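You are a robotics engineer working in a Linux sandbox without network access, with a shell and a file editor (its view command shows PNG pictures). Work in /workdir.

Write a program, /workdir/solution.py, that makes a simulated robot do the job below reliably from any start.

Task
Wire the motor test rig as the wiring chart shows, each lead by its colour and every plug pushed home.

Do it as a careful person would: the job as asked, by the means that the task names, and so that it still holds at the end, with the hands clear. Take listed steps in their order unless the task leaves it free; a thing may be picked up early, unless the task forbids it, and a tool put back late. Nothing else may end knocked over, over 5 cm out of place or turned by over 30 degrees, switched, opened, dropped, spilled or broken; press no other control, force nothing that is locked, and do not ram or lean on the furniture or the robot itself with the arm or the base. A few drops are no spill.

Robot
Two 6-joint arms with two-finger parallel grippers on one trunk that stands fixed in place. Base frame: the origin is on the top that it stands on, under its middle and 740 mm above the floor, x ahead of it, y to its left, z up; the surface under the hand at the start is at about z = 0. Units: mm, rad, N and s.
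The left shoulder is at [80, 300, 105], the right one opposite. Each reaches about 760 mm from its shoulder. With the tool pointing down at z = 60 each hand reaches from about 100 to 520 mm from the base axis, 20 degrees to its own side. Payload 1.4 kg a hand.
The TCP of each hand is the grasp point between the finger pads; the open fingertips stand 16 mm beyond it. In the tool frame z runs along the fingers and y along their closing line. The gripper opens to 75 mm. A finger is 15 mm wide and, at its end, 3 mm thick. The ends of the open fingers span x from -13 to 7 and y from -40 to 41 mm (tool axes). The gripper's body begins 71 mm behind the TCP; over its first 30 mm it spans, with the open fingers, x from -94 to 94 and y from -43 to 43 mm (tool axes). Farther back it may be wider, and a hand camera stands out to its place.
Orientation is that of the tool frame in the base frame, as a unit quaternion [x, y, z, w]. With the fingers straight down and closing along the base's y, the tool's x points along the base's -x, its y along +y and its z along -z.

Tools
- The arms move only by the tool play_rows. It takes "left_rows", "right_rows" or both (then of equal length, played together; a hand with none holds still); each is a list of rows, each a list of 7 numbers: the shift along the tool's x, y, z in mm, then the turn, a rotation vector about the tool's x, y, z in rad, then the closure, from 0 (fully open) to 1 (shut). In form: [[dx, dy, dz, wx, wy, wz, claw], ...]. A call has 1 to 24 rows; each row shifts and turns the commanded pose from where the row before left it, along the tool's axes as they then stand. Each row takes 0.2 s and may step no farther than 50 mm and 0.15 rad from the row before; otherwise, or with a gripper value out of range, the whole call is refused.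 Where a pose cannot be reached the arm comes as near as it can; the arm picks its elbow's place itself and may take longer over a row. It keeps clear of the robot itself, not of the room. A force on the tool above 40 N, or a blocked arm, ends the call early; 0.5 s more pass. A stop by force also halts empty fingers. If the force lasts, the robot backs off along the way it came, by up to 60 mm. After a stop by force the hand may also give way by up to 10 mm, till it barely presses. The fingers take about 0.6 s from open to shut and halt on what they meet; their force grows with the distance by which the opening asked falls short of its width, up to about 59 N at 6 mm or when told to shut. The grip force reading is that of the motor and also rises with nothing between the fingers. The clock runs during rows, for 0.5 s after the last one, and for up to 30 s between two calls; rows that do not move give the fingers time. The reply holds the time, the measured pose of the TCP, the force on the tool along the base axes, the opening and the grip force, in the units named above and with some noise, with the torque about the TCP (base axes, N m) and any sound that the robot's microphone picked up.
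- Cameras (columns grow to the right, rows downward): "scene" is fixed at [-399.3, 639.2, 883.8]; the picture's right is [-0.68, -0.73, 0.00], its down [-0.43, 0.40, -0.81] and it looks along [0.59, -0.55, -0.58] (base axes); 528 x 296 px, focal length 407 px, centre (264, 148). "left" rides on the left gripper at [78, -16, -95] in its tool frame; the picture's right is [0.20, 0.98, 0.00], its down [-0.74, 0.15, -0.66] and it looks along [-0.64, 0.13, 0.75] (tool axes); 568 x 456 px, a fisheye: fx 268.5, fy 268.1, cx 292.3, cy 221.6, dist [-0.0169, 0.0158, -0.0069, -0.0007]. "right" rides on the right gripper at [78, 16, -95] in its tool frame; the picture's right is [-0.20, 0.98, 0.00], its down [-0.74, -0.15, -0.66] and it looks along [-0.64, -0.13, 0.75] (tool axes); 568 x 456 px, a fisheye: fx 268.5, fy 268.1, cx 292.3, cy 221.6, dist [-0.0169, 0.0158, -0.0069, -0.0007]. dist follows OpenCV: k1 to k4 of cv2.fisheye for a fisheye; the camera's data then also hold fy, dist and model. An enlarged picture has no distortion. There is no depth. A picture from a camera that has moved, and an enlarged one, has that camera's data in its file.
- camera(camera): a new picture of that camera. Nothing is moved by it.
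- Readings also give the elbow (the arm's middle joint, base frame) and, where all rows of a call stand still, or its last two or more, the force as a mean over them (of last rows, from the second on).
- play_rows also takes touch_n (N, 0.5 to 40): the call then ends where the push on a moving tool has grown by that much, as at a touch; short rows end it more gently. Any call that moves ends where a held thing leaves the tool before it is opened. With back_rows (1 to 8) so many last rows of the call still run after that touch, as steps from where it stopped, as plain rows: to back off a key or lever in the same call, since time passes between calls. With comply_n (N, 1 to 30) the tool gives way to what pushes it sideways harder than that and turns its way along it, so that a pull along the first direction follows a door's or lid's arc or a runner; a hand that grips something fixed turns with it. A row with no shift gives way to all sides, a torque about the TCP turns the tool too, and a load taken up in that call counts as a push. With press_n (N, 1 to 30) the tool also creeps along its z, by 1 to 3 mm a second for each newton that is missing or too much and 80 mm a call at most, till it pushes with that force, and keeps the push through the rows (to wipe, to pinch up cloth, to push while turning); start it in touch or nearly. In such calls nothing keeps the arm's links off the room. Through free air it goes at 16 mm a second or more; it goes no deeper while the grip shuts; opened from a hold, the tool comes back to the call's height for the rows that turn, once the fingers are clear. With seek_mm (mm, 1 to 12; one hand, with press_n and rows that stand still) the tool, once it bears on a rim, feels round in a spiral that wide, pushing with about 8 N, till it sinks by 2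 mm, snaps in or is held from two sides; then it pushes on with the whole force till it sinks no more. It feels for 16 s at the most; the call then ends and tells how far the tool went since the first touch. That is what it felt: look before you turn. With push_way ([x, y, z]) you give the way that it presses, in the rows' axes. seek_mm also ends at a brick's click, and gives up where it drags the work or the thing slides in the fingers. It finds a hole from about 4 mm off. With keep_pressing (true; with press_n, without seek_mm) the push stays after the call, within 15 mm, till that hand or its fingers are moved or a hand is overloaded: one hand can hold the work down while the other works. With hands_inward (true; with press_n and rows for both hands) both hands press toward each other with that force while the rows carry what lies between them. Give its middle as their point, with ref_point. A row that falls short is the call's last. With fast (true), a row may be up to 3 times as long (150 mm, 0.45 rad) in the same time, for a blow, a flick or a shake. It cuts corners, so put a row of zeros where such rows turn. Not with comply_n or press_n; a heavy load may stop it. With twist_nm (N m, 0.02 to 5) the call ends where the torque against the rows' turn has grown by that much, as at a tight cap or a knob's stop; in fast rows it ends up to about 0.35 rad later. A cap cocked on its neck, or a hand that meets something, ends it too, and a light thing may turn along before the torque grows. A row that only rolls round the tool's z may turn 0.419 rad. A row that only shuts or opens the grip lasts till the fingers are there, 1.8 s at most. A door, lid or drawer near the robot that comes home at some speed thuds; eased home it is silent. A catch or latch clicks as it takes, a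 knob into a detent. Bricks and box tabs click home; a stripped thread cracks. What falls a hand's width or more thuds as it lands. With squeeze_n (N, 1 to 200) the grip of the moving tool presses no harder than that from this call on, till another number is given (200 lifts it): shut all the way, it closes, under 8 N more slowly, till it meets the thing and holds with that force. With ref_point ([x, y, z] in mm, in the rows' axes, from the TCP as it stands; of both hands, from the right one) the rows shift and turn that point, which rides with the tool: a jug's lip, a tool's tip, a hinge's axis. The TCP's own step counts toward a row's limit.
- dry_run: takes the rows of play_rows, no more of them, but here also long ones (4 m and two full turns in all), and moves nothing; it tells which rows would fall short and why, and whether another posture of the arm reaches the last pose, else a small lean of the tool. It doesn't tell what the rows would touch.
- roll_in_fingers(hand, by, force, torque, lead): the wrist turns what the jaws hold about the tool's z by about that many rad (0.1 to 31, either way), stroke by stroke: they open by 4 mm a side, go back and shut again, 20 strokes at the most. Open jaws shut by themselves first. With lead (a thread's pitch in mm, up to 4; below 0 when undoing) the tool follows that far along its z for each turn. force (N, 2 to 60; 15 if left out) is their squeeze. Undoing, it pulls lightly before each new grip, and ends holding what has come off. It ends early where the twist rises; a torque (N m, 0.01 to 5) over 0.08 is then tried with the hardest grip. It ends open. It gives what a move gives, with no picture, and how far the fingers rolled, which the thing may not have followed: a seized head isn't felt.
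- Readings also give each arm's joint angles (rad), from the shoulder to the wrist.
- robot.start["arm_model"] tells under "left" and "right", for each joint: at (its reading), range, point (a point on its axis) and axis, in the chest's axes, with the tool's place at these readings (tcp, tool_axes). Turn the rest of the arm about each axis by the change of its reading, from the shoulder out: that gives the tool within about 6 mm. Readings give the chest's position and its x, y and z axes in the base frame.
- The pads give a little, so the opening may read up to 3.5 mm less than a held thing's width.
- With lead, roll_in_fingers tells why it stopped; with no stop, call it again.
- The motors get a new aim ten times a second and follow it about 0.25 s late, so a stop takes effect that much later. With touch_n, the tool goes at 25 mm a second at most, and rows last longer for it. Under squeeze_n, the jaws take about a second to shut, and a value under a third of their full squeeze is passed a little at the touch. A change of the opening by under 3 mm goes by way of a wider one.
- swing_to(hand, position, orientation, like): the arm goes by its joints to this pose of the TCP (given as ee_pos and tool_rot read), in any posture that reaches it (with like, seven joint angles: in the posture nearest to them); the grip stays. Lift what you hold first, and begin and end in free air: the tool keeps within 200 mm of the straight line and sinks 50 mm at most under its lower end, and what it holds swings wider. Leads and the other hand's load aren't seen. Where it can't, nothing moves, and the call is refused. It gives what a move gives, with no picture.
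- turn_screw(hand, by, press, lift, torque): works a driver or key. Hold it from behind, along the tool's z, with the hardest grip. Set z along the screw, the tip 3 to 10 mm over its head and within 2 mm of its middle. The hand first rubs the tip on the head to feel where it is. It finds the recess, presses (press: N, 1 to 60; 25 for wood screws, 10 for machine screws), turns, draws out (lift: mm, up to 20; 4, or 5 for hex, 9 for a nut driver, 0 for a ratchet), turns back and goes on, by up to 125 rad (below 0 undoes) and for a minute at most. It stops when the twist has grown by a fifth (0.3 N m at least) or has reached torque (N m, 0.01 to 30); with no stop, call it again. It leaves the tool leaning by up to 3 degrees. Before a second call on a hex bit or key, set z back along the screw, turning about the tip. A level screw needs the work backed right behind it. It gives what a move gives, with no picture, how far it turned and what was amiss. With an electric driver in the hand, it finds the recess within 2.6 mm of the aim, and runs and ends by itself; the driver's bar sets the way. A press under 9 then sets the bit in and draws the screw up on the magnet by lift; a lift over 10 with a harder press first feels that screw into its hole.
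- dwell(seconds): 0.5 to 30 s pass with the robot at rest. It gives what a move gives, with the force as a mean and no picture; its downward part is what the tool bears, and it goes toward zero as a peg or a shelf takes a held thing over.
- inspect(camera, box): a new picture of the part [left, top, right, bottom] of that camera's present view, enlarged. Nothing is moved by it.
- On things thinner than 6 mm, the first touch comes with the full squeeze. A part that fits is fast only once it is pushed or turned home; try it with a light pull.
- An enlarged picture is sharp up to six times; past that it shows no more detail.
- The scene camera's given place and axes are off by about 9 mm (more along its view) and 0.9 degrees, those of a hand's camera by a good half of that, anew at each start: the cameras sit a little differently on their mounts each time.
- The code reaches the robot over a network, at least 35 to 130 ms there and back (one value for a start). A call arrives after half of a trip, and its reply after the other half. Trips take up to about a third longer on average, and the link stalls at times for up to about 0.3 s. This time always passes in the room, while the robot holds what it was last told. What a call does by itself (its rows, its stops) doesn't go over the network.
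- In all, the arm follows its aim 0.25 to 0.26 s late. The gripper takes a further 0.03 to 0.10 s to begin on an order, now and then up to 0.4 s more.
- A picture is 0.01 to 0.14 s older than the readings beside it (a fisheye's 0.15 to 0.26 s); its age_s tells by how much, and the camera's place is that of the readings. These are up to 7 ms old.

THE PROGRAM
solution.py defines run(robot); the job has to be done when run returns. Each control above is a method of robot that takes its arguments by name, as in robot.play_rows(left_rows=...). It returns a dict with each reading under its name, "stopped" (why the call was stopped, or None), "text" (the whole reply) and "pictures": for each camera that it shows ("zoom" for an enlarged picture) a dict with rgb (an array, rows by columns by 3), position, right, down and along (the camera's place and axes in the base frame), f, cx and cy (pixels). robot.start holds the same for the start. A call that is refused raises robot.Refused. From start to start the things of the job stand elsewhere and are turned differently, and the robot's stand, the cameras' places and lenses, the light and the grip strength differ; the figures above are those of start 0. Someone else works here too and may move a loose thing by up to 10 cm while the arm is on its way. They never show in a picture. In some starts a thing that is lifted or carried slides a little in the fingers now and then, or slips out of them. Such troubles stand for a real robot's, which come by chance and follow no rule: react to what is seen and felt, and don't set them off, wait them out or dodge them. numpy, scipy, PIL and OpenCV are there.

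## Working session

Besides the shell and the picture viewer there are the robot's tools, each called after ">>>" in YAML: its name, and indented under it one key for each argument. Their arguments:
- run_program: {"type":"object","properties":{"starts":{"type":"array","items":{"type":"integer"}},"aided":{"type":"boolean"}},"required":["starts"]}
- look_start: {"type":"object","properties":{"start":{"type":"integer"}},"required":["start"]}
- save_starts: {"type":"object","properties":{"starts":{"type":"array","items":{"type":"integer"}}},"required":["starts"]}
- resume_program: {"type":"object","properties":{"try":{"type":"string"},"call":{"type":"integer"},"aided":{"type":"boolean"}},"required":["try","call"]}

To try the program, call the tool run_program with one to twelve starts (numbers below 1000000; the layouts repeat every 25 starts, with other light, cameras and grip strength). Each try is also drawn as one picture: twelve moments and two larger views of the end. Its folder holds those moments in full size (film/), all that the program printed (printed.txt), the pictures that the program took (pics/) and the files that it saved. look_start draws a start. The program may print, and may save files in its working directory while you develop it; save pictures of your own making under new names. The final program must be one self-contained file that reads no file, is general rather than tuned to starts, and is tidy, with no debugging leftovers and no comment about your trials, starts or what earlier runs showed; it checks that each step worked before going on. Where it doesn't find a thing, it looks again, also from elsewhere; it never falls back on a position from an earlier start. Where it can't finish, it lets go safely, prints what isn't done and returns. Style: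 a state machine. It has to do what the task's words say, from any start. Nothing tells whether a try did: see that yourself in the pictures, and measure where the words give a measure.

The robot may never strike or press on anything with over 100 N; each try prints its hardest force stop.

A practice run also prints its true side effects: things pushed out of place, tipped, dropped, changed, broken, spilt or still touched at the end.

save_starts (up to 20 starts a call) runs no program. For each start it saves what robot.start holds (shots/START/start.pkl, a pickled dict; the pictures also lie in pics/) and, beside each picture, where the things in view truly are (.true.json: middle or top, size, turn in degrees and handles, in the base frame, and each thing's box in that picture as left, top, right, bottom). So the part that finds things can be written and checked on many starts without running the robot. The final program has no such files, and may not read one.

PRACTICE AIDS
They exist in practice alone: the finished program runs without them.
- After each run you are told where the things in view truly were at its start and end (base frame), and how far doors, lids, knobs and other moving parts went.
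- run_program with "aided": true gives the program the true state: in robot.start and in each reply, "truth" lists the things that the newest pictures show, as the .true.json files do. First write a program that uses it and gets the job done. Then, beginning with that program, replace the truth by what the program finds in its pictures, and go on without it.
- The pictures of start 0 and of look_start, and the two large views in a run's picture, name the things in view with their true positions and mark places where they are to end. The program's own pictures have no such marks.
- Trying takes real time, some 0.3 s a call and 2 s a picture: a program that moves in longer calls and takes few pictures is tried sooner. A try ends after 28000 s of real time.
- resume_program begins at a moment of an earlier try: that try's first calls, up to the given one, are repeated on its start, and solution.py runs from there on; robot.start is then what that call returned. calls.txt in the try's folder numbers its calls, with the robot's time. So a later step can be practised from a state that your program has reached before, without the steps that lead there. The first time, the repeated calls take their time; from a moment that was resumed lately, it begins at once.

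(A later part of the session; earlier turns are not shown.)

View /workdir/tmp/a.png

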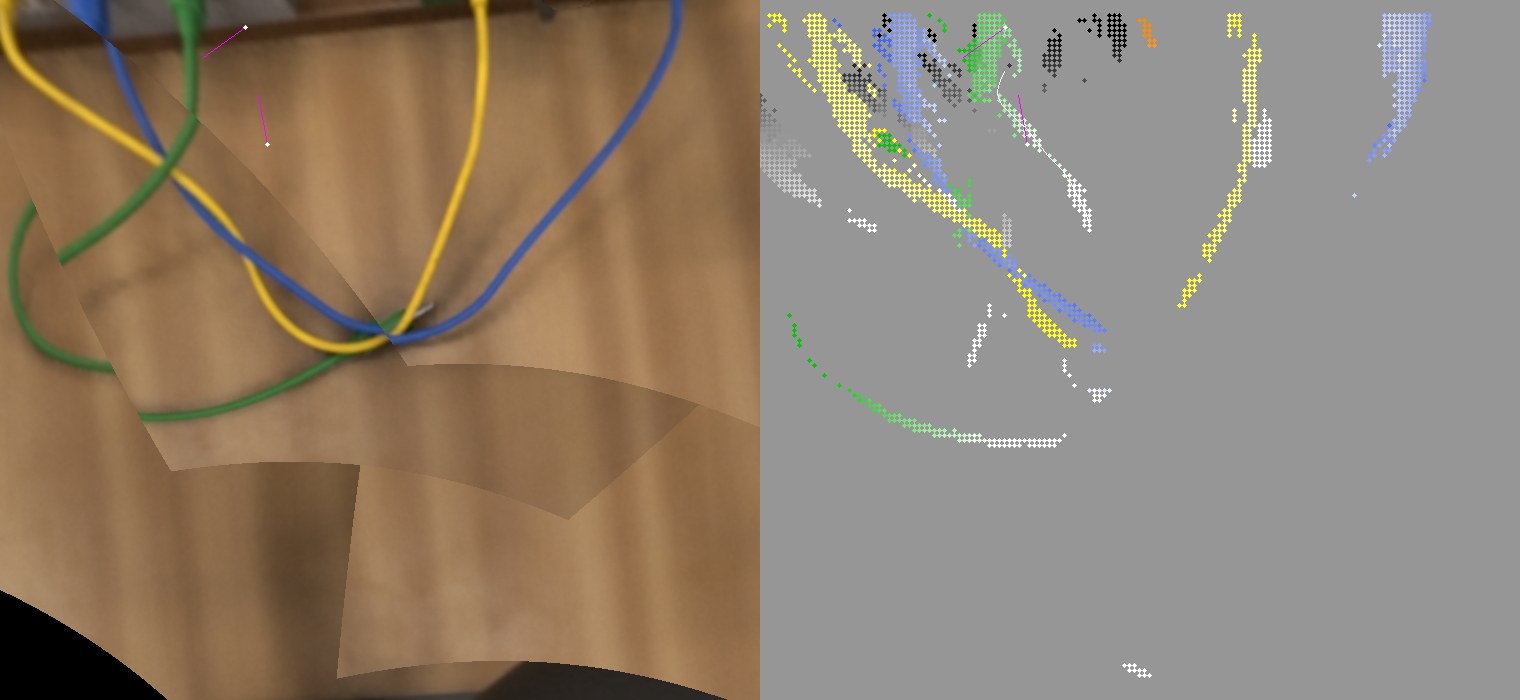

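View /workdir/tmp/b.png

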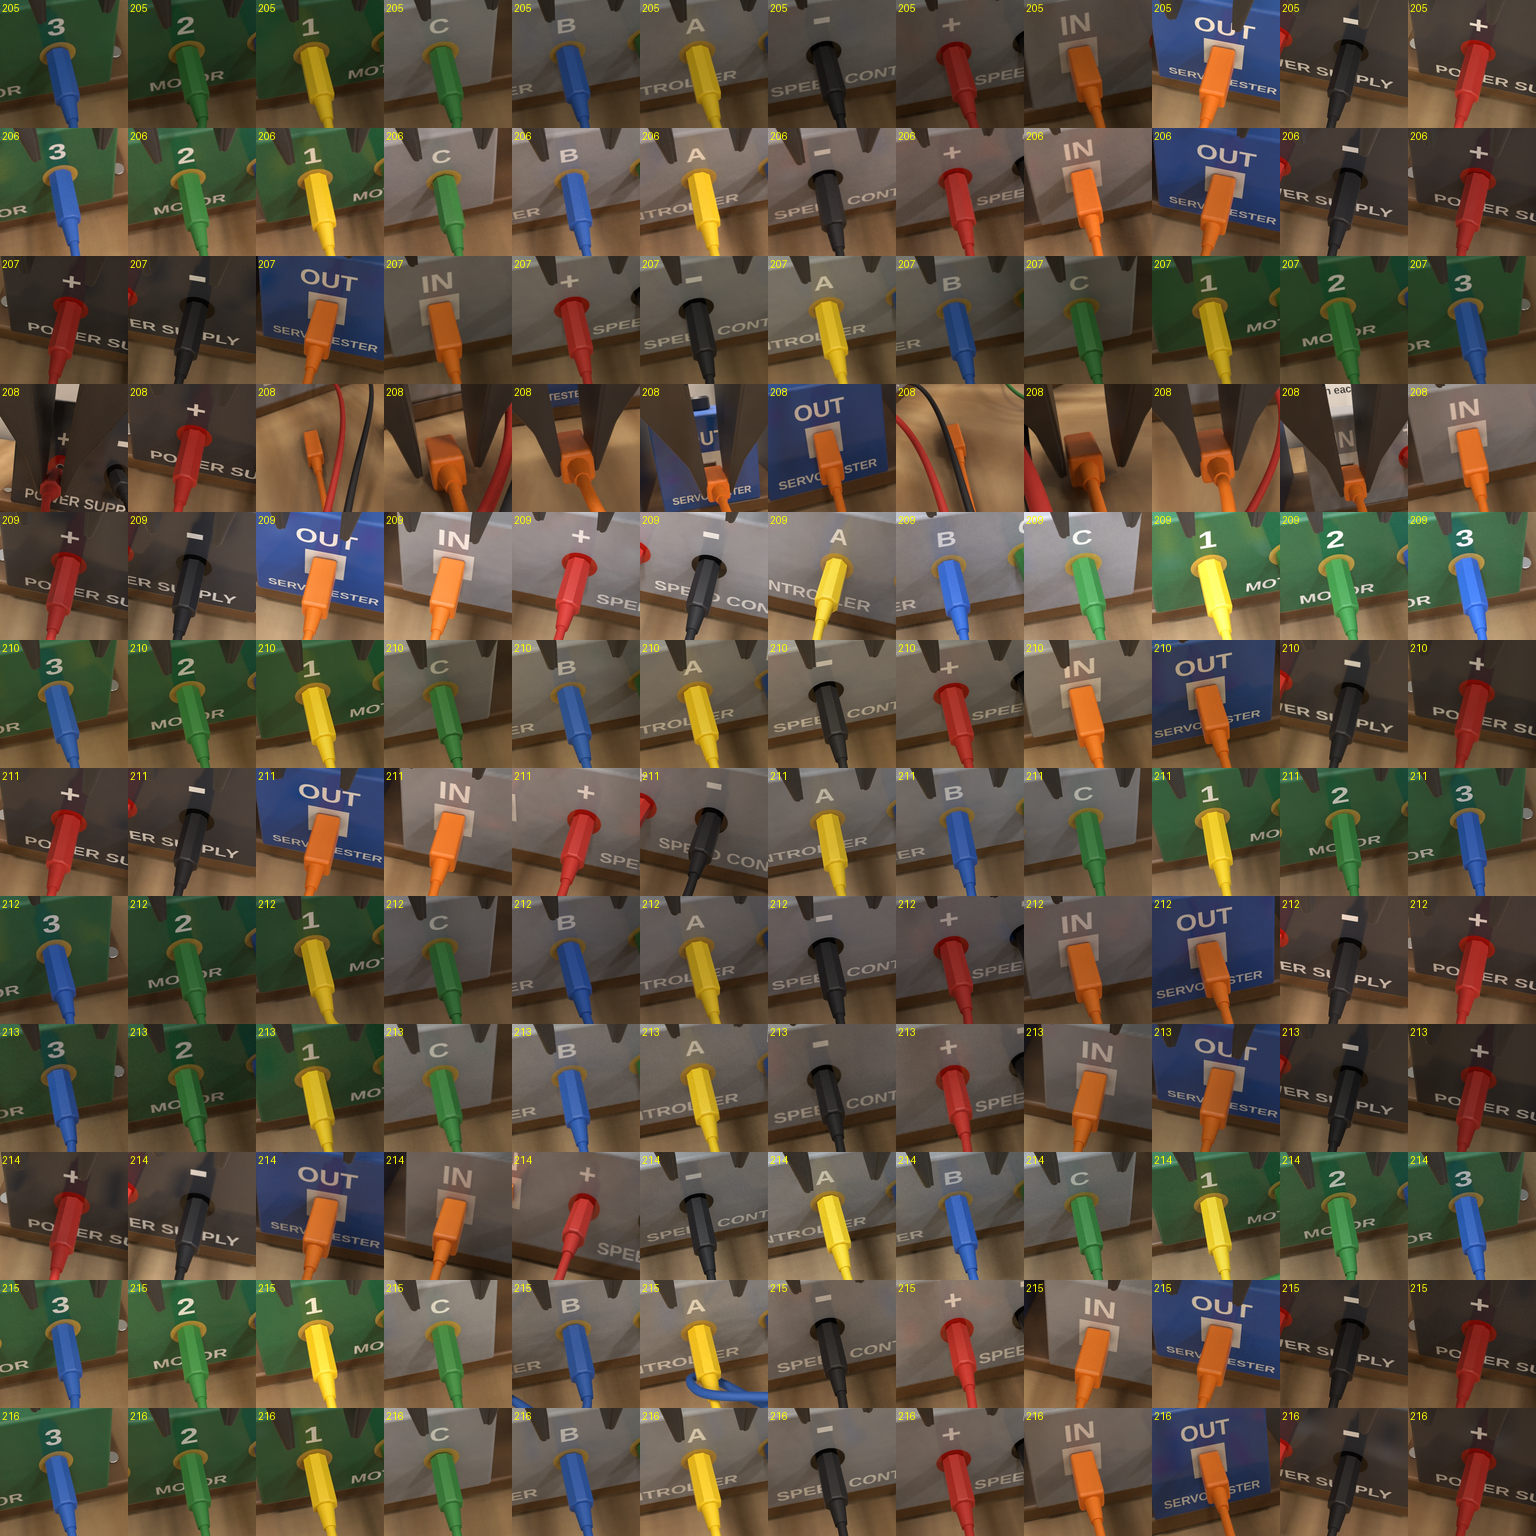

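```bash
cd /workdir; cat build.sh; wc -l src/*; cat src/g_job.py
```

```text
#!/bin/bash
# build.sh [final]
cd /workdir
if [ "$1" = final ]; then cat src/[a-g]_*.py | grep -v '# dev$' > solution.py
else cat src/[a-g]_*.py dev/rec.py $1 > solution.py; fi
python3 -m py_compile solution.py
   216 src/a_geom.py
   184 src/b_rig.py
   320 src/c_plug.py
   102 src/d_model.py
   225 src/e_arm.py
   310 src/f_plan.py
   608 src/g_job.py
  1965 total


# ---------------------------------------------------------------- the job

FIRST_LOOKS = [((295, 135, 170), 0, 30), ((270, 200, 200), 0, 35), ((290, 40, 170), 0, 30), ((320, 220, 150), -10, 25)]
FURTHER_LOOKS = [((320, 220, 140), -15, 22), ((340, 150, 105), -20, 25)]  # all in the base frame, for the left hand
PARKED = ((230, 410, 190), 25, 15)
OVERVIEW = [((-105, 0, 140), 10), ((-225, 95, 150), 14), ((-225, -95, 150), 14)]  # from the middle of a stretch
STRETCHES = (-320, -120, -530)
HALF_STRETCH = 190
PECKS = [(0, 0), (0, 0), (0, 1.3), (0, -1.3), (1.3, 0), (-1.3, 0)]
BLADE_PECKS = 4  # a blade that misses so often is held on edge, which its square body does not show
CANT = 28
HOME_GAP = 0.75
TRIES_PER_LEAD = 16
MOST_STEPS = 360


def base_pose(arm, place):
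    (x, y, z), yaw, pitch = place
    return hand_pose((x, arm.side * y, z), arm.side * yaw, pitch)


class Job:
    """The state machine.  Each state is a method that returns the next one."""

    def __init__(self, robot):
        self.arms = [Arm(robot, hand) for hand in HANDS]
        self.lost = list(self.arms)  # those that have yet to find the rig
        self.arm = None  # the one at work; the other is parked
        self.loose = {colour: [] for colour in WIRING}
        self.seated, self.checked = set(), set()  # jacks with their plugs in, and those since seen to be home
        self.scenes = []  # those taken since a lead was last touched
        self.lines, self.crossed = {}, {}  # how the cables run, and how they cross
        self.tries = collections.Counter()
        self.failed = []  # the tool poses of grasps that have failed
        self.freed = None  # the jack whose plug has just been freed by drawing out another
        self.stretches = list(STRETCHES)  # where to look next
        self.plug = self.jack = self.way = None  # the plug at work, where it is to go, and the grasp
        self.others = self.taken_at = None  # points of the leads around it, and its pose as it was taken
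        self.grasped = self.held = None  # its pose in the tool frame: as the fingers shut, and now
        self.roll, self.pecks = 0, 0  # its turn about the pin, and how often it has missed the hole
        self.gap = None  # how far a plug stands out of the jack

    def run(self):
        state = self.survey
        for _ in range(MOST_STEPS):
            note(self, "STATE", state.__name__, self.plug and self.plug.colour, self.jack)  # dev
            try:
                state = state()
            except Exception as trouble:
                note(self, "EXC", __import__("traceback").format_exc())  # dev
                print(f"Trouble while in state {state.__name__}: {trouble!r}")
                self.tries["trouble"] += 1
                state = self.survey if self.lost else self.put_back if self.held else self.look_again
            if state is None or self.tries["trouble"] > 5:
                break
        try:
            self.withdraw()
        finally:
            self.report()

    # ------------------------------------------------------------ helpers

    @property
    def holding(self):
        return self.arm.closure == 1 and (7 < self.arm.width < 15 if self.way.on_body else self.arm.width > 0.4)

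    @property
    def all_loose(self):
        return [plug for plugs in self.loose.values() for plug in plugs]

    def open_jacks(self, colour):
        return [jack for jack in WIRING[colour] if jack not in self.seated]

    def look(self, point=None, size=70):
        plugs = [seated_pose(jack)(part) for jack in self.seated for part in shape_of(LEAD_OF[jack]).parts[:2]]
        if self.held:
            plugs += [(self.arm.tool * self.held)(part) for part in self.plug.shape.parts]
        return self.arm.look(point, size, plugs)

    def rise(self):
        """Takes the empty hand straight up out of the cables."""
        tool = self.arm.tool
        if tool.p[2] < 95:
            self.arm.move(tool.shifted((min(0, -40 - tool.p[0]), 0, 100 - tool.p[2])), step=SLOW, rest=0)

    def employ(self, arm):
        """Parks the hand at work if another one is to take over."""
        if self.arm not in (None, arm):
            self.rise()
            x, y, _ = self.arm.read.p
            self.arm.steer(hand_pose((min(x, 300), y, 160), 0, 25), rest=0)
            if not self.arm.fly(base_pose(self.arm, PARKED)):
                raise RuntimeError(f"the {self.arm.hand} hand cannot get clear")
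        if arm not in (None, self.arm):
            arm.fly(base_pose(arm, FURTHER_LOOKS[0]))
        self.arm = arm

    def strain(self, arm, *ys):
        """What speaks against this arm working at these places along the rig."""
        beyond = max(-arm.side * (y + arm.model.state[1]) for y in ys)
        return max(0, beyond) / 50 + max(0, beyond - 120) / 10 + (arm is not self.arm)

    def employ_at(self, y):
        """Has the better placed hand stand ready, above the cables."""
        self.employ(min(self.arms, key=lambda arm: self.strain(arm, y)))
        self.rise()

    def bring(self, *poses):
        """Takes the held plug slowly through these poses.  Tells whether it got there."""
        return self.arm.move(*(pose * self.held.inv() for pose in poses), step=SLOW) and self.holding

    def plugs_by_jack(self):
        """The loose plugs that are known, each under the jack that it is meant for."""
        found = {}
        for colour, plugs in self.loose.items():
            jacks, plugs = self.open_jacks(colour), sorted(plugs, key=lambda plug: -plug.middle[1])
            if len(plugs) == 1:
                jacks.sort(key=lambda jack: abs(jack_point(jack)[1] - plugs[0].middle[1]))
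            found.update(zip(jacks, plugs))
        return found

    def jack_for(self, plug):
        return next(jack for jack, other in self.plugs_by_jack().items() if other is plug)

    def grasp_for(self, arm, plug, jack, scene):
        """A blade that was held on edge is taken from either side in turn, to get hold of its other faces."""
        turns = self.tries[plug.colour, "on edge"]
        return way_to_grasp(arm, plug, jack, self.seated, scene, self.failed, CANT * (-1) ** turns if turns else 0)

    def plan(self):
        return Plan({jack: plug.middle for jack, plug in self.plugs_by_jack().items()}, self.seated, self.crossed)

    def note_plugs(self, scene):
        """Takes over the loose plugs that a new scene shows, and keeps those known elsewhere."""
        for colour, known in self.loose.items():
            wanted = len(self.open_jacks(colour))
            hits = scene.plugs(colour, wanted) if wanted else []
            note(self, "seen", colour, [(round(float(s), 2), p.p.round(), round(np.degrees(p.heading)), round(np.degrees(p.slope))) for s, p in hits]) if hits else 0  # dev
            least = 0.45 - 0.03 * min(2, self.tries["search"])
            seen = [Plug(colour, pose, scene) for score, pose in hits
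                    if score > least + 0.1 * (pose.p[2] > 30) and scene.spans(pose.p[1])]
            kept = [plug for plug in known
                    if plug.scene in self.scenes or abs(plug.middle[1] - scene.middle) > HALF_STRETCH]
            found = self.loose[colour] = []
            for plug in sorted(seen[:wanted] + kept, key=lambda plug: (plug.scene not in self.scenes, plug.off_middle)):
                if len(found) < wanted and not any(plug.same_as(other) for other in found):
                    found.append(plug)

    def note_cables(self):
        """Follows the cables of the leads that are not done, and sees how they cross."""
        plugs, fresh = self.plugs_by_jack(), {}
        for colour, jacks in WIRING.items():
            if self.loose[colour] and all(jack in plugs or jack in self.seated for jack in jacks):
                halves = [plugs.get(jack) or self.seated_plug(jack) for jack in jacks]
                left, right = (np.vstack([half.pose.p, half.line]) for half in halves)
                self.lines[colour] = np.vstack([left, right[::-1]])
                if all(half.scene in self.scenes and half.scene.spans(half.middle[1]) for half in halves):
                    fresh[colour] = self.lines[colour]
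        views = [view for scene in self.scenes for view in scene.views]
        for pair in itertools.combinations(fresh, 2):
            self.crossed |= weave(views, {colour: fresh[colour] for colour in pair})
        note(self, "crossed", {a[:3] + "/" + b[:3]: v.astype(int).tolist() for (a, b), v in self.crossed.items() if v[1]})  # dev

    def seated_plug(self, jack):
        nearest = min(self.scenes, key=lambda scene: abs(scene.middle - jack_point(jack)[1]))
        return Plug(LEAD_OF[jack], seated_pose(jack), nearest)

    def forget_scenes(self):
        while self.scenes:
            self.scenes.pop().fade()

    def free_spots(self, plug):
        """Costs and poses of places to lay a plug down, the best first."""
        jack, others = self.jack_for(plug), surroundings(plug, plug.scene, self.seated)
        others = others[cKDTree(plug.line[:30]).query(others)[0] > 8]
        taken = cKDTree(np.vstack([others] + [other.middle for other in self.all_loose if other is not plug])[:, :2])
        grips = np.mgrid[-175:-70:25.0, -730:45:10.0, 5:6].reshape(3, -1).T
        grips = grips[plug.scene.spans(grips[:, 1])]
        gaps = taken.query((grips[:, None] + np.outer((28, 14, 0, -12), X))[..., :2])[0].min(1)
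        costs = self.plan().laid_at(jack, grips, self.lines) + 8 * np.exp(-(gaps / 14) ** 2)
        costs += np.abs(grips[:, 1] - jack_point(jack)[1]) / 100 + np.abs(grips[:, 0] + 100) / 60
        costs += 5 * np.exp(-(np.linalg.norm((grips - plug.middle)[:, :2], axis=1) / 25) ** 2)
        return [(costs[k], lying(grips[k, 0] + 20, grips[k, 1], 0, plug.shape)) for k in np.argsort(costs)[:60]]

    def press(self, home, shape, forces):
        """Pushes the held plug harder by steps till it clicks or sticks, and eases off.  Tells whether it clicked."""
        arm, jack = self.arm, jack_point(self.jack)
        arm.heard.discard("snap")
        at_first, before = home.p[0] - arm.tool.p[0], 0
        for force in forces:
            short, clicked = home.p[0] - arm.tool.p[0], "snap" in arm.heard
            note(self, "push", force, "short", round(short, 1), home.minus(arm.tool) * (1, 1, 1, 57, 57, 57), arm.reading("contact_force"), clicked)  # dev
            on_rim = before >= 7 and short > shape.pin - 1
            stuck = before >= 13 and at_first - short - FLEX * before < 1.5
            if not clicked and (on_rim or stuck):
                break
            shift, before = min(0, 2 - short) * X, force
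            stopped = not arm.bear(home.shifted(shift), force * X, jack + shift + shape.pin * X)
            if stopped or clicked or "snap" in arm.heard and force >= 16:
                break
        note(self, "pushed", home.minus(arm.tool) * (1, 1, 1, 57, 57, 57), arm.reading("contact_force"), "snap" in arm.heard)  # dev
        arm.bear(home.shifted(min(0, arm.tool.p[0] - home.p[0] - FLEX * before) * X), 1.0 * X, jack)
        return "snap" in arm.heard

    def take_seated(self):
        """Grips the plug that stands in the jack.  Gives the tool's pose that has it home, or None."""
        arm, shape = self.arm, shape_of(LEAD_OF[self.jack])
        held = grip_at(Pose(jack_point(self.jack) + (6 - shape.body) * X), 33, 0).inv() * seated_pose(self.jack)
        self.roll = way_in(arm, held, self.jack, self.seated) or 0
        home = seated_pose(self.jack, self.roll) * held.inv()
        tool = home.shifted(-np.clip(self.gap, 0, shape.pin - 4) * X)
        arm.open_to(OPENING + 12 * (shape is BLADE))  # a blade may stand askew
        arm.move(tool * Pose(-35 * Z))
        self.look(jack_point(self.jack), 110)
        there = arm.correct(tool * Pose(-12 * Z), step=6) and arm.correct(tool, step=5) and arm.correct(tool)
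        note(self, "took", tool.minus(arm.tool) * (1, 1, 1, 57, 57, 57), there)  # dev
        return home if there and arm.grip(0) and 7 < arm.width < 15 else None

    def leave_seated(self):
        self.arm.let_loose(OPENING)
        self.arm.move(self.arm.tool * Pose(-30 * Z), step=SLOW, rest=0)

    def gap_at(self, jack):
        """Looks at a jack from above.  Tells how far its plug stands out, or None if there is none."""
        colour, shape = LEAD_OF[jack], shape_of(LEAD_OF[jack])
        sway = 0.42 * (shape is BLADE)  # its slot has play
        x, y, z, yaw = np.mgrid[-13:2.5:0.15, -1.5:1.6:0.5, 0:1, -sway:sway + 0.01:0.035].reshape(4, -1)
        nudges, costs = np.c_[x, y, z, z, z, yaw], 0.008 * np.abs(x) + 0.2 * np.abs(yaw)
        for offset in ((-30, 0, 80), (-45, 25, 85), (-45, -25, 85)):
            self.arm.hover(hand_pose(jack_point(jack) + offset, 0, 6))
            view = self.look(jack_point(jack) - 15 * X, 75)[-1]
            nudge, score = sharpest(view, view.camera, colour, seated_pose(jack), nudges, costs)
            body = seated_pose(jack).nudged(nudge)(np.outer(np.arange(3 - shape.body, 0, 2), X))
            coloured = view.masks[colour][view.index(body)].mean()
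            note(self, "seated", jack, nudge[:2], round(score, 2), view.fitting, "yaw", round(57 * nudge[5]), round(float(coloured), 2))  # dev
            if score > 0.5 and score + coloured > 1.25:
                return 10 * abs(nudge[5]) - nudge[0] - sway
        return None

    def visit(self, jack):
        """Has the nearer hand see how far the plug stands out of a jack."""
        self.employ_at(jack_point(jack)[1])
        self.arm.open_to(OPENING)
        return self.gap_at(jack)

    # ------------------------------------------------------------ states

    def survey(self):
        """A hand finds the rig and learns its own errors."""
        arm = self.lost[-1]
        self.tries[arm.hand] += 1
        if self.tries[arm.hand] > 6:
            print(f"The {arm.hand} hand cannot find the rig.")
            return None
        self.employ(arm)
        arm.model = HandModel(arm.model.chain, arm.model.nominal_seat)
        arm.open_to(FULL_OPENING)
        arm.fly(base_pose(arm, FIRST_LOOKS[(self.tries[arm.hand] - 1) % len(FIRST_LOOKS)]))
        views = arm.look(afresh=True)
        if views[0].fitting < 80:
            return self.survey
        over_table = [((x, y - 15 * self.tries[arm.hand], 85), 0, 12) for x, y in ((245, 200), (225, 165))]
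        for place in FURTHER_LOOKS + over_table:
            arm.fly(base_pose(arm, place))
            views += self.look()
        arm.fly(arm.read.shifted(60 * Z))
        if arm.table is not None and arm.find_fingertips(views[-3:]):
            self.lost.remove(arm)
< truncated lines 286-334 >
...nd, round(way.cost, 1), way.on_body, way.to_plug_in, round(total, 1))  # dev
                    best = min(best, (total, arm, jack, plug, way), key=lambda choice: choice[0])
            for above in self.seated:
                if exposure([above], plug.middle) > 0.3 and self.tries[above, "out"] < 3:
                    total = cost + 18 - 2 * exposure([above], plug.middle) + 4 * self.tries[above, "out"]
                    best = min(best, (total, None, above, plug, None), key=lambda choice: choice[0])
        if best[0] == np.inf:
            return self.search if len(self.seated) < len(JACKS) else self.inspect
        _, arm, self.jack, self.plug, self.way = best
        if self.plug.scene not in self.scenes or self.plug.off_middle > HALF_STRETCH:
            self.look_next_at(self.plug.middle[1])
            return self.overview
        self.freed = None if self.way else self.jack_for(self.plug)
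        if not self.way:
            return self.unplug
        self.employ(arm)
        self.tries.update([self.plug.colour, self.jack_for(self.plug), (self.jack_for(self.plug), "missed")])
        return self.approach

    def look_next_at(self, y):
        """Sets the stretch that takes in the most loose plugs around this place."""
        near = [y] + [plug.middle[1] for plug in self.all_loose if abs(plug.middle[1] - y) < 250]
        self.stretches = [np.clip(np.clip((min(near) + max(near)) / 2, y - 120, y + 120), -620, -60)]

    def search(self):
        """Looks into the open jacks and over the whole table again, each time from other places."""
        self.tries["search"] += 1
        if self.tries["search"] > 8:
            return None
        for jack in JACKS:
            if jack not in self.seated and self.tries[jack] and self.visit(jack) is not None:
                self.seated.add(jack)
        self.forget_scenes()
        self.stretches = [y + 45 * (self.tries["search"] % 3 - 1) for y in STRETCHES]
        return self.overview

    def approach(self):
        """Looks at the plug from close by and settles the grasp."""
        arm, plug = self.arm, self.plug
        self.rise()
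        arm.open_to(0)
        tool = self.way.tool
        yaw = np.clip(np.degrees(np.arctan2(-tool.R[0, 1], tool.R[1, 1])), -60, 60)
        arm.hover(hand_pose((*tool.p[:2], 95), yaw, 8))
        steep = self.look()[0]
        arm.hover(hand_pose((min(tool.p[0], -40), tool.p[1], max(82, tool.p[2] + 30)), yaw, 33))
        view = self.look(plug.pose(-22 * X), 100)[-1]
        pose, _ = settle(plug.scene.views + [steep, view], plug.colour, plug.pose)
        there = likeness([steep, view], plug.colour, pose(-plug.shape.body / 2 * X)[None], pose.R.T[:1])[0]
        note(self, "hover", pose.p, round(np.degrees(pose.heading)), round(np.degrees(pose.slope)), round(_, 2), round(there, 2), steep.fitting, view.fitting, (plug.pose.inv() * pose).p)  # dev
        if there < 0.3:
            return self.look_again
        x, y, _ = plug.middle
        near = Scene(plug.scene.views + [steep, view], (x - 85, y - 85, 2), (min(x + 85, 3), y + 85, 95))
        close = Plug(plug.colour, pose, near)
        self.way = self.grasp_for(arm, close, self.jack, near)
        if not self.way:
            return self.look_again
        note(self, "way", round(self.way.cost, 1), self.way.on_body, self.way.to_plug_in, (pose.inv() * self.way.tool)(FINGERTIP * (1, 0, 1)))  # dev
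        plug.pose, self.others = pose, surroundings(close, near, self.seated)
        return self.grasp

    def grasp(self):
        """Comes down with shut fingers, parts what hangs in the way, and takes the plug."""
        arm, plug, tool = self.arm, self.plug, self.way.tool
        over, step = tool.shifted((plug.shape.half + 8) * Z), way_past(tool, self.others, self.seated)
        note(self, "past", step, "out", way_out(plug, tool, self.others))  # dev
        if not arm.correct(tool.shifted(step + max(30, 70 - tool.p[2]) * Z), over.shifted(step), over):
            return self.give_up_grasp
        arm.open_to(OPENING)
        for goals, pace in (((over, over), SLOW), ((tool.shifted(2 * Z),), 5)):
            arm.correct(*goals, step=pace)
            if arm.reply["stopped"]:
                return self.give_up_grasp
        view = self.look(plug.pose(-15 * X), 60)[-1]
        flat = plug.pose.p[2] == plug.shape.half or abs(plug.pose.slope) < 0.01
        sigma = [3, 3, 0.3 if flat else 1, 0.01, 0.02, 0.15]
        seen, share, count = fit_plug([(view, view.camera)], plug.colour, plug.pose, sigma)
        note(self, "low", (plug.pose.inv() * seen).p, round(share, 2), count, view.fitting, "err", (seen * plug.pose.inv() * tool).minus(arm.tool)[:3])  # dev
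        if share > 0.5 and count > 20 and self.way.on_body:
            tool, plug.pose = seen * plug.pose.inv() * tool, seen
        if arm.tool.p[2] > tool.p[2] + 8:  # something holds the hand up
            arm.move(tool.shifted(15 * Z))
            arm.correct(tool.shifted(15 * Z))
        for _ in range(3):
            if not arm.correct(tool, step=5) or (np.abs(tool.minus(arm.tool)[:3]) < (1.5, 2, 1.5)).all():
                break
        arm.grip(0)
        note(self, "shut err", tool.minus(arm.tool)[:3], arm.width)  # dev
        if not self.holding:
            self.tries[plug.colour, "on edge"] += plug.shape is BLADE and 14 < arm.width < 17  # across its corners
            return self.give_up_grasp
        self.held = arm.tool.inv() * plug.pose
        self.grasped = self.held = between_fingers(self.held) if self.way.on_body else self.held
        self.taken_at, self.pecks, self.tries[self.jack_for(plug), "missed"] = arm.tool * self.held, 0, 0
        return self.lift

    def give_up_grasp(self):
        """Sees to it that the next grasp is a different one."""
        self.failed.append(self.way.tool)
        return self.let_go

    def lift(self):
        """Draws the plug out from under what lies over it, and raises it above the cables."""
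        here, arm = self.taken_at, self.arm
        for length in way_out(self.plug, arm.tool, self.others) * np.array([1, 0.5, 0]):
            back = here.shifted(2 * Z - length * turn(here.heading * Z) @ X)
            high = back.shifted((min(0, -45 - back.p[0]), 0, max(15, 72 - back.p[2])))
            tools = back * self.held.inv(), high * self.held.inv()
            if clearance(tools[0], self.seated) > 2 and arm.reaches(*tools):
                break
        if not self.bring(back, high):
            return self.put_back
        self.roll = way_in(arm, self.held, self.jack, self.seated) if self.way.to_plug_in else None
        return self.set_down if self.roll is None else self.carry

    def carry(self):
        staged = staged_pose(self.arm, self.held, self.jack, self.roll)
        return self.check_grip if self.bring(staged.shifted(14 * Z), staged) else self.put_back

    def check_grip(self):
        """Sees how the plug sits in the fingers."""
        if self.arm.unsure:
            self.arm.stand_free()
        view = self.look((self.arm.tool * self.held)(-20 * X), 60)[-1]
        nudges, costs = slips(self.grasped)
        nudge, score = sharpest(view, self.arm.model.seat(), self.plug.colour, self.grasped, nudges, costs, in_hand=True)
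        note(self, "in hand", nudge * (1, 1, 1, 57, 57, 57), round(score, 2), self.arm.width)  # dev
        if score > 0.62:
            self.held = self.grasped * Pose().nudged(nudge)
        elif self.pecks > 1:
            return self.set_down
        self.roll = way_in(self.arm, self.held, self.jack, self.seated)
        return self.set_down if self.roll is None else self.line_up

    def line_up(self):
        """Brings the pin before the hole, by sight."""
        arm, pin = self.arm, self.plug.shape.pin
        ready = seated_pose(self.jack, self.roll).shifted((-pin - 4, *PECKS[self.pecks]))
        if not self.bring(ready.shifted((-14, 0, 14)), ready.shifted(-4 * X)):
            return self.put_back
        miss = np.inf
        for _ in range(5):
            if miss > 2:
                self.look(jack_point(self.jack), 110)
            miss = np.linalg.norm((ready(pin * X) - (arm.tool * self.held)(pin * X))[1:])
            note(self, "miss", ready(pin * X) - (arm.tool * self.held)(pin * X), (ready * self.held.inv()).minus(arm.tool)[3:] * 57)  # dev
            if miss < 0.8:
                break
            arm.correct(ready * self.held.inv(), most=50)
        return self.put_back if miss > 4 or not self.holding else self.push

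    def push(self):
        """Feeds the pin in and pushes harder by steps till the plug clicks."""
        arm, pin = self.arm, self.plug.shape.pin
        home = seated_pose(self.jack, self.roll).shifted((0, *PECKS[self.pecks])) * self.held.inv()
        arm.correct(home.shifted((3 - pin) * X), step=4, most=50)
        if self.press(home, self.plug.shape, (2, 4, 7, 10, 13, 16, 19, 22)):
            return self.release
        self.pecks += 1
        out = seated_pose(self.jack, self.roll).shifted(-(pin + 12) * X)
        if not self.bring(out, staged_pose(arm, self.held, self.jack, self.roll)):
            return self.let_go
        if self.plug.shape is BLADE and self.pecks == BLADE_PECKS:
            self.tries[self.plug.colour, "on edge"] += 1
            return self.set_down
        return self.check_grip if self.pecks < len(PECKS) else self.set_down

    def release(self):
        """Lets go of the seated plug."""
        self.held = None
        self.loose[self.plug.colour].remove(self.plug)
        self.seated.add(self.jack)
        self.tries[self.plug.colour, "on edge"] = 0
        self.leave_seated()
        if self.gap_at(self.jack) is None:
            self.seated.remove(self.jack)
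        return self.look_again

    def push_again(self):
        """Takes hold of a plug that stands out of its jack and pushes it home."""
        self.tries[self.jack, "again"] += 1
        if home := self.take_seated():
            self.press(home, shape_of(LEAD_OF[self.jack]), (7, 11, 16, 20))
        self.leave_seated()
        self.checked = set()
        return self.inspect

    def unplug(self):
        """Draws out a plug that keeps the fingers from one that lies under it."""
        self.tries[self.jack, "out"] += 1
        self.plug, self.gap = self.seated_plug(self.jack), self.visit(self.jack)
        arm, home = self.arm, self.gap is not None and self.take_seated()
        for force in (5, 9, 13, 17, 21, 25) if home else ():
            arm.bear(home.shifted(-3 * X), -force * X, jack_point(self.jack))
            note(self, "pull", force, home.minus(arm.tool) * (1, 1, 1, 57, 57, 57), arm.heard)  # dev
            if home.p[0] - arm.tool.p[0] > FLEX * force + 2.5:
                self.held, self.way = home.inv() * seated_pose(self.jack, self.roll), Grasp(0, home, True, False)
                self.taken_at = lying(-70, self.plug.middle[1], 0, self.plug.shape)
                self.seated.remove(self.jack)
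                self.loose[self.plug.colour].append(self.plug)
                out = self.bring(seated_pose(self.jack, self.roll).shifted(-24 * X),
                                 seated_pose(self.jack).shifted((-55, 0, 20)))
                arm.heard.discard("pop")
                return self.set_down if out else self.put_back
        self.leave_seated()
        return self.look_again

    def set_down(self):
        """Lays the plug on a free spot, straight and near its jack, to be taken anew."""
        arm, here = self.arm, self.arm.tool * self.held
        self.tries[self.plug.colour, "laid"] += 1
        attitude = np.eye(3) if self.way.on_body else turn(-here.heading * Z) @ here.R
        for _, spot in self.free_spots(self.plug):
            for share in (0, 0.4, 0.7, 1):
                tool = Pose(spot.p, turn(share * here.heading * Z) @ attitude) * self.held.inv()
                if not self.way.on_body or tool(FINGERTIP)[2] < 1.5:
                    tool = tool.shifted((1.5 - tool(FINGERTIP)[2]) * Z)
                midway = arm.tool.nudged(tool.shifted(65 * Z).minus(arm.tool) / 2)
                clear = tool(CAMERA_HOUSING)[:, 2].min() > 5 and clearance(tool, self.seated) > 3
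                if clear and arm.reaches(tool, tool.shifted(60 * Z), midway):
                    goal = tool * self.held
                    note(self, "spot", round(_, 1), goal.p, share)  # dev
                    if not self.bring(goal.shifted(65 * Z), goal.shifted(14 * Z)):
                        return self.put_back
                    self.look()
                    arm.correct(tool, step=5)
                    self.plug.pose = goal
                    return self.let_go
        return self.put_back

    def put_back(self):
        """Takes the plug, if it is still held, back to where it lay."""
        self.tries[self.arm.hand, self.plug.colour] += 1
        if self.holding:
            height = (self.arm.tool * self.held).p[2] - self.taken_at.p[2]
            self.bring(self.taken_at.shifted(max(height, 2) * Z), self.taken_at.shifted(2 * Z))
        return self.let_go

    def let_go(self):
        self.held = None
        self.arm.let_loose(OPENING)
        return self.look_again

    def look_again(self):
        """Whatever was touched may have moved the rest."""
        self.forget_scenes()
        self.checked = set()
        if self.plug:
            self.crossed = {pair: value for pair, value in self.crossed.items() if self.plug.colour not in pair}
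        places = [plug.middle[1] for plug in self.all_loose]
        if len(self.seated) == len(JACKS) or "pop" in self.arm.heard:
            self.arm.heard.discard("pop")
            return self.inspect
        if not places:
            return self.search
        self.look_next_at(min(places, key=lambda y: abs(y - self.arm.tool.p[1])))
        return self.overview

    def inspect(self):
        """Looks at every plug that is in."""
        for jack in sorted(self.seated - self.checked, key=lambda jack: -self.arm.side * jack_point(jack)[1]):
            self.jack, self.gap = jack, self.visit(jack)
            if self.gap is None:
                self.seated.remove(jack)
            elif self.gap <= HOME_GAP + 0.3 * self.tries[jack, "again"]:
                self.checked.add(jack)
            elif self.tries[jack, "again"] < 3:
                return self.push_again
        return self.search if len(self.seated) < len(JACKS) else None

    # ------------------------------------------------------------ the end

    def withdraw(self):
        """Leaves the hands empty and clear."""
        if self.held:
            self.put_back()
            self.let_go()
        self.employ(None)

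    def report(self):
        for jack, colour in LEAD_OF.items():
            if jack not in self.seated:
                print(f"Not done: the {colour} lead is not in {jack}.")
            elif jack not in self.checked:
                print(f"Not done: the {colour} plug in {jack} was not seen to be home.")


def run(robot):
    Job(robot).run()
```

```bash
cd /workdir; sed -n 280,345p src/g_job.py; cat tmp/ed.py; ls; ls tries | tail -15
```

```text
        for place, pitch in OVERVIEW:
            self.arm.hover(hand_pose(shift + place + middle * Y, 0, pitch))
            views += self.look()
        strip = np.mgrid[-150:-15:10, -HALF_STRETCH:HALF_STRETCH:10, 6:7].reshape(3, -1).T
        hidden = strip[sum(view.clear[view.index(strip + middle * Y)] for view in views) < 2]
        if len(hidden) > 2:
            self.arm.hover(hand_pose((-105, middle + np.copysign(80, hidden[:, 1].mean()), 135), 0, 10))
            views += self.look()
        note(self, "over", middle, [view.fitting for view in views])  # dev
        self.scenes.append(Scene(views, (-345, middle - 300, 2), (3, middle + 300, 95)))
        self.note_plugs(self.scenes[-1])
        self.note_cables()
        del self.stretches[0]
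        return self.overview if self.stretches else self.choose

    def options(self):
        """The costs of what could be done next: a plug, and the jack that it goes to or None if it is laid aside."""
        plan, options = self.plan(), []
        for jack, plug in self.plugs_by_jack().items():
            if self.tries[plug.colour] < TRIES_PER_LEAD:
                cost = 1.5 * (plug.scene not in self.scenes) + abs(plug.middle[1] - self.arm.tool.p[1]) / 300
                cost -= 25 * (jack == self.freed)
                options.append((cost + plan.after(jack, plan.leads) - 3 * (OTHER_JACK[jack] in self.seated), jack, plug))
                detour = DETOUR * (1 + self.tries[plug.colour, "laid"])
                options.append((cost + self.free_spots(plug)[0][0] + detour, None, plug))
        return sorted(options, key=lambda option: option[0])

    def choose(self):
        """Picks the next plug, where it is to go, and the hand."""
        best, options = (np.inf,), self.options()
        note(self, "missing", [c for c in WIRING if len(self.loose[c]) < len(self.open_jacks(c))]) if len(self.all_loose) + len(self.seated) < 12 else 0  # dev
        note(self, "options", [(j and j[:1] + j[-2:], p.colour[:3], p.pose.p[:2].round().tolist(), round(float(c), 1)) for c, j, p in options[:5]])  # dev
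        for cost, jack, plug in options:
            missed = 3 * self.tries[self.jack_for(plug), "missed"]
            for arm in sorted(self.arms, key=lambda arm: arm is not self.arm):
                total = cost + missed + 3 * self.tries[arm.hand, plug.colour]
                total += self.strain(arm, plug.middle[1], jack_point(jack)[1] if jack else plug.middle[1])
                if total < best[0] and (way := self.grasp_for(arm, plug, jack, plug.scene)):
                    total += min(way.cost, 12 + 0.3 * way.cost)
                    note(self, "  way", plug.colour, jack, arm.hand, round(way.cost, 1), way.on_body, way.to_plug_in, round(total, 1))  # dev
                    best = min(best, (total, arm, jack, plug, way), key=lambda choice: choice[0])
            for above in self.seated:
                if exposure([above], plug.middle) > 0.3 and self.tries[above, "out"] < 3:
                    total = cost + 18 - 2 * exposure([above], plug.middle) + 4 * self.tries[above, "out"]
                    best = min(best, (total, None, above, plug, None), key=lambda choice: choice[0])
        if best[0] == np.inf:
            return self.search if len(self.seated) < len(JACKS) else self.inspect
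        _, arm, self.jack, self.plug, self.way = best
        if self.plug.scene not in self.scenes or self.plug.off_middle > HALF_STRETCH:
            self.look_next_at(self.plug.middle[1])
            return self.overview
        self.freed = None if self.way else self.jack_for(self.plug)
        if not self.way:
            return self.unplug
        self.employ(arm)
        self.tries.update([self.plug.colour, self.jack_for(self.plug), (self.jack_for(self.plug), "missed")])
        return self.approach

    def look_next_at(self, y):
        """Sets the stretch that takes in the most loose plugs around this place."""
        near = [y] + [plug.middle[1] for plug in self.all_loose if abs(plug.middle[1] - y) < 250]
        self.stretches = [np.clip(np.clip((min(near) + max(near)) / 2, y - 120, y + 120), -620, -60)]

    def search(self):
        """Looks into the open jacks and over the whole table again, each time from other places."""
        self.tries["search"] += 1
def edit(name,*pairs):
    fn=f'/workdir/src/{name}.py'; s=open(fn).read()
    for p in pairs:
        if len(p)==2:
            assert s.count(p[0])==1,(name,p[0],s.count(p[0])); s=s.replace(*p)
        else:
            a=s.index(p[0]); b=s.index(p[1],a) if p[1] else len(s); s=s[:a]+p[2]+s[b:]
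    open(fn,'w').write(s)
__pycache__
build.sh
dev
notes.txt
old
pics
runs
shots
solution.py
src
start0
tmpls: cannot access 'tries': No such file or directory
```

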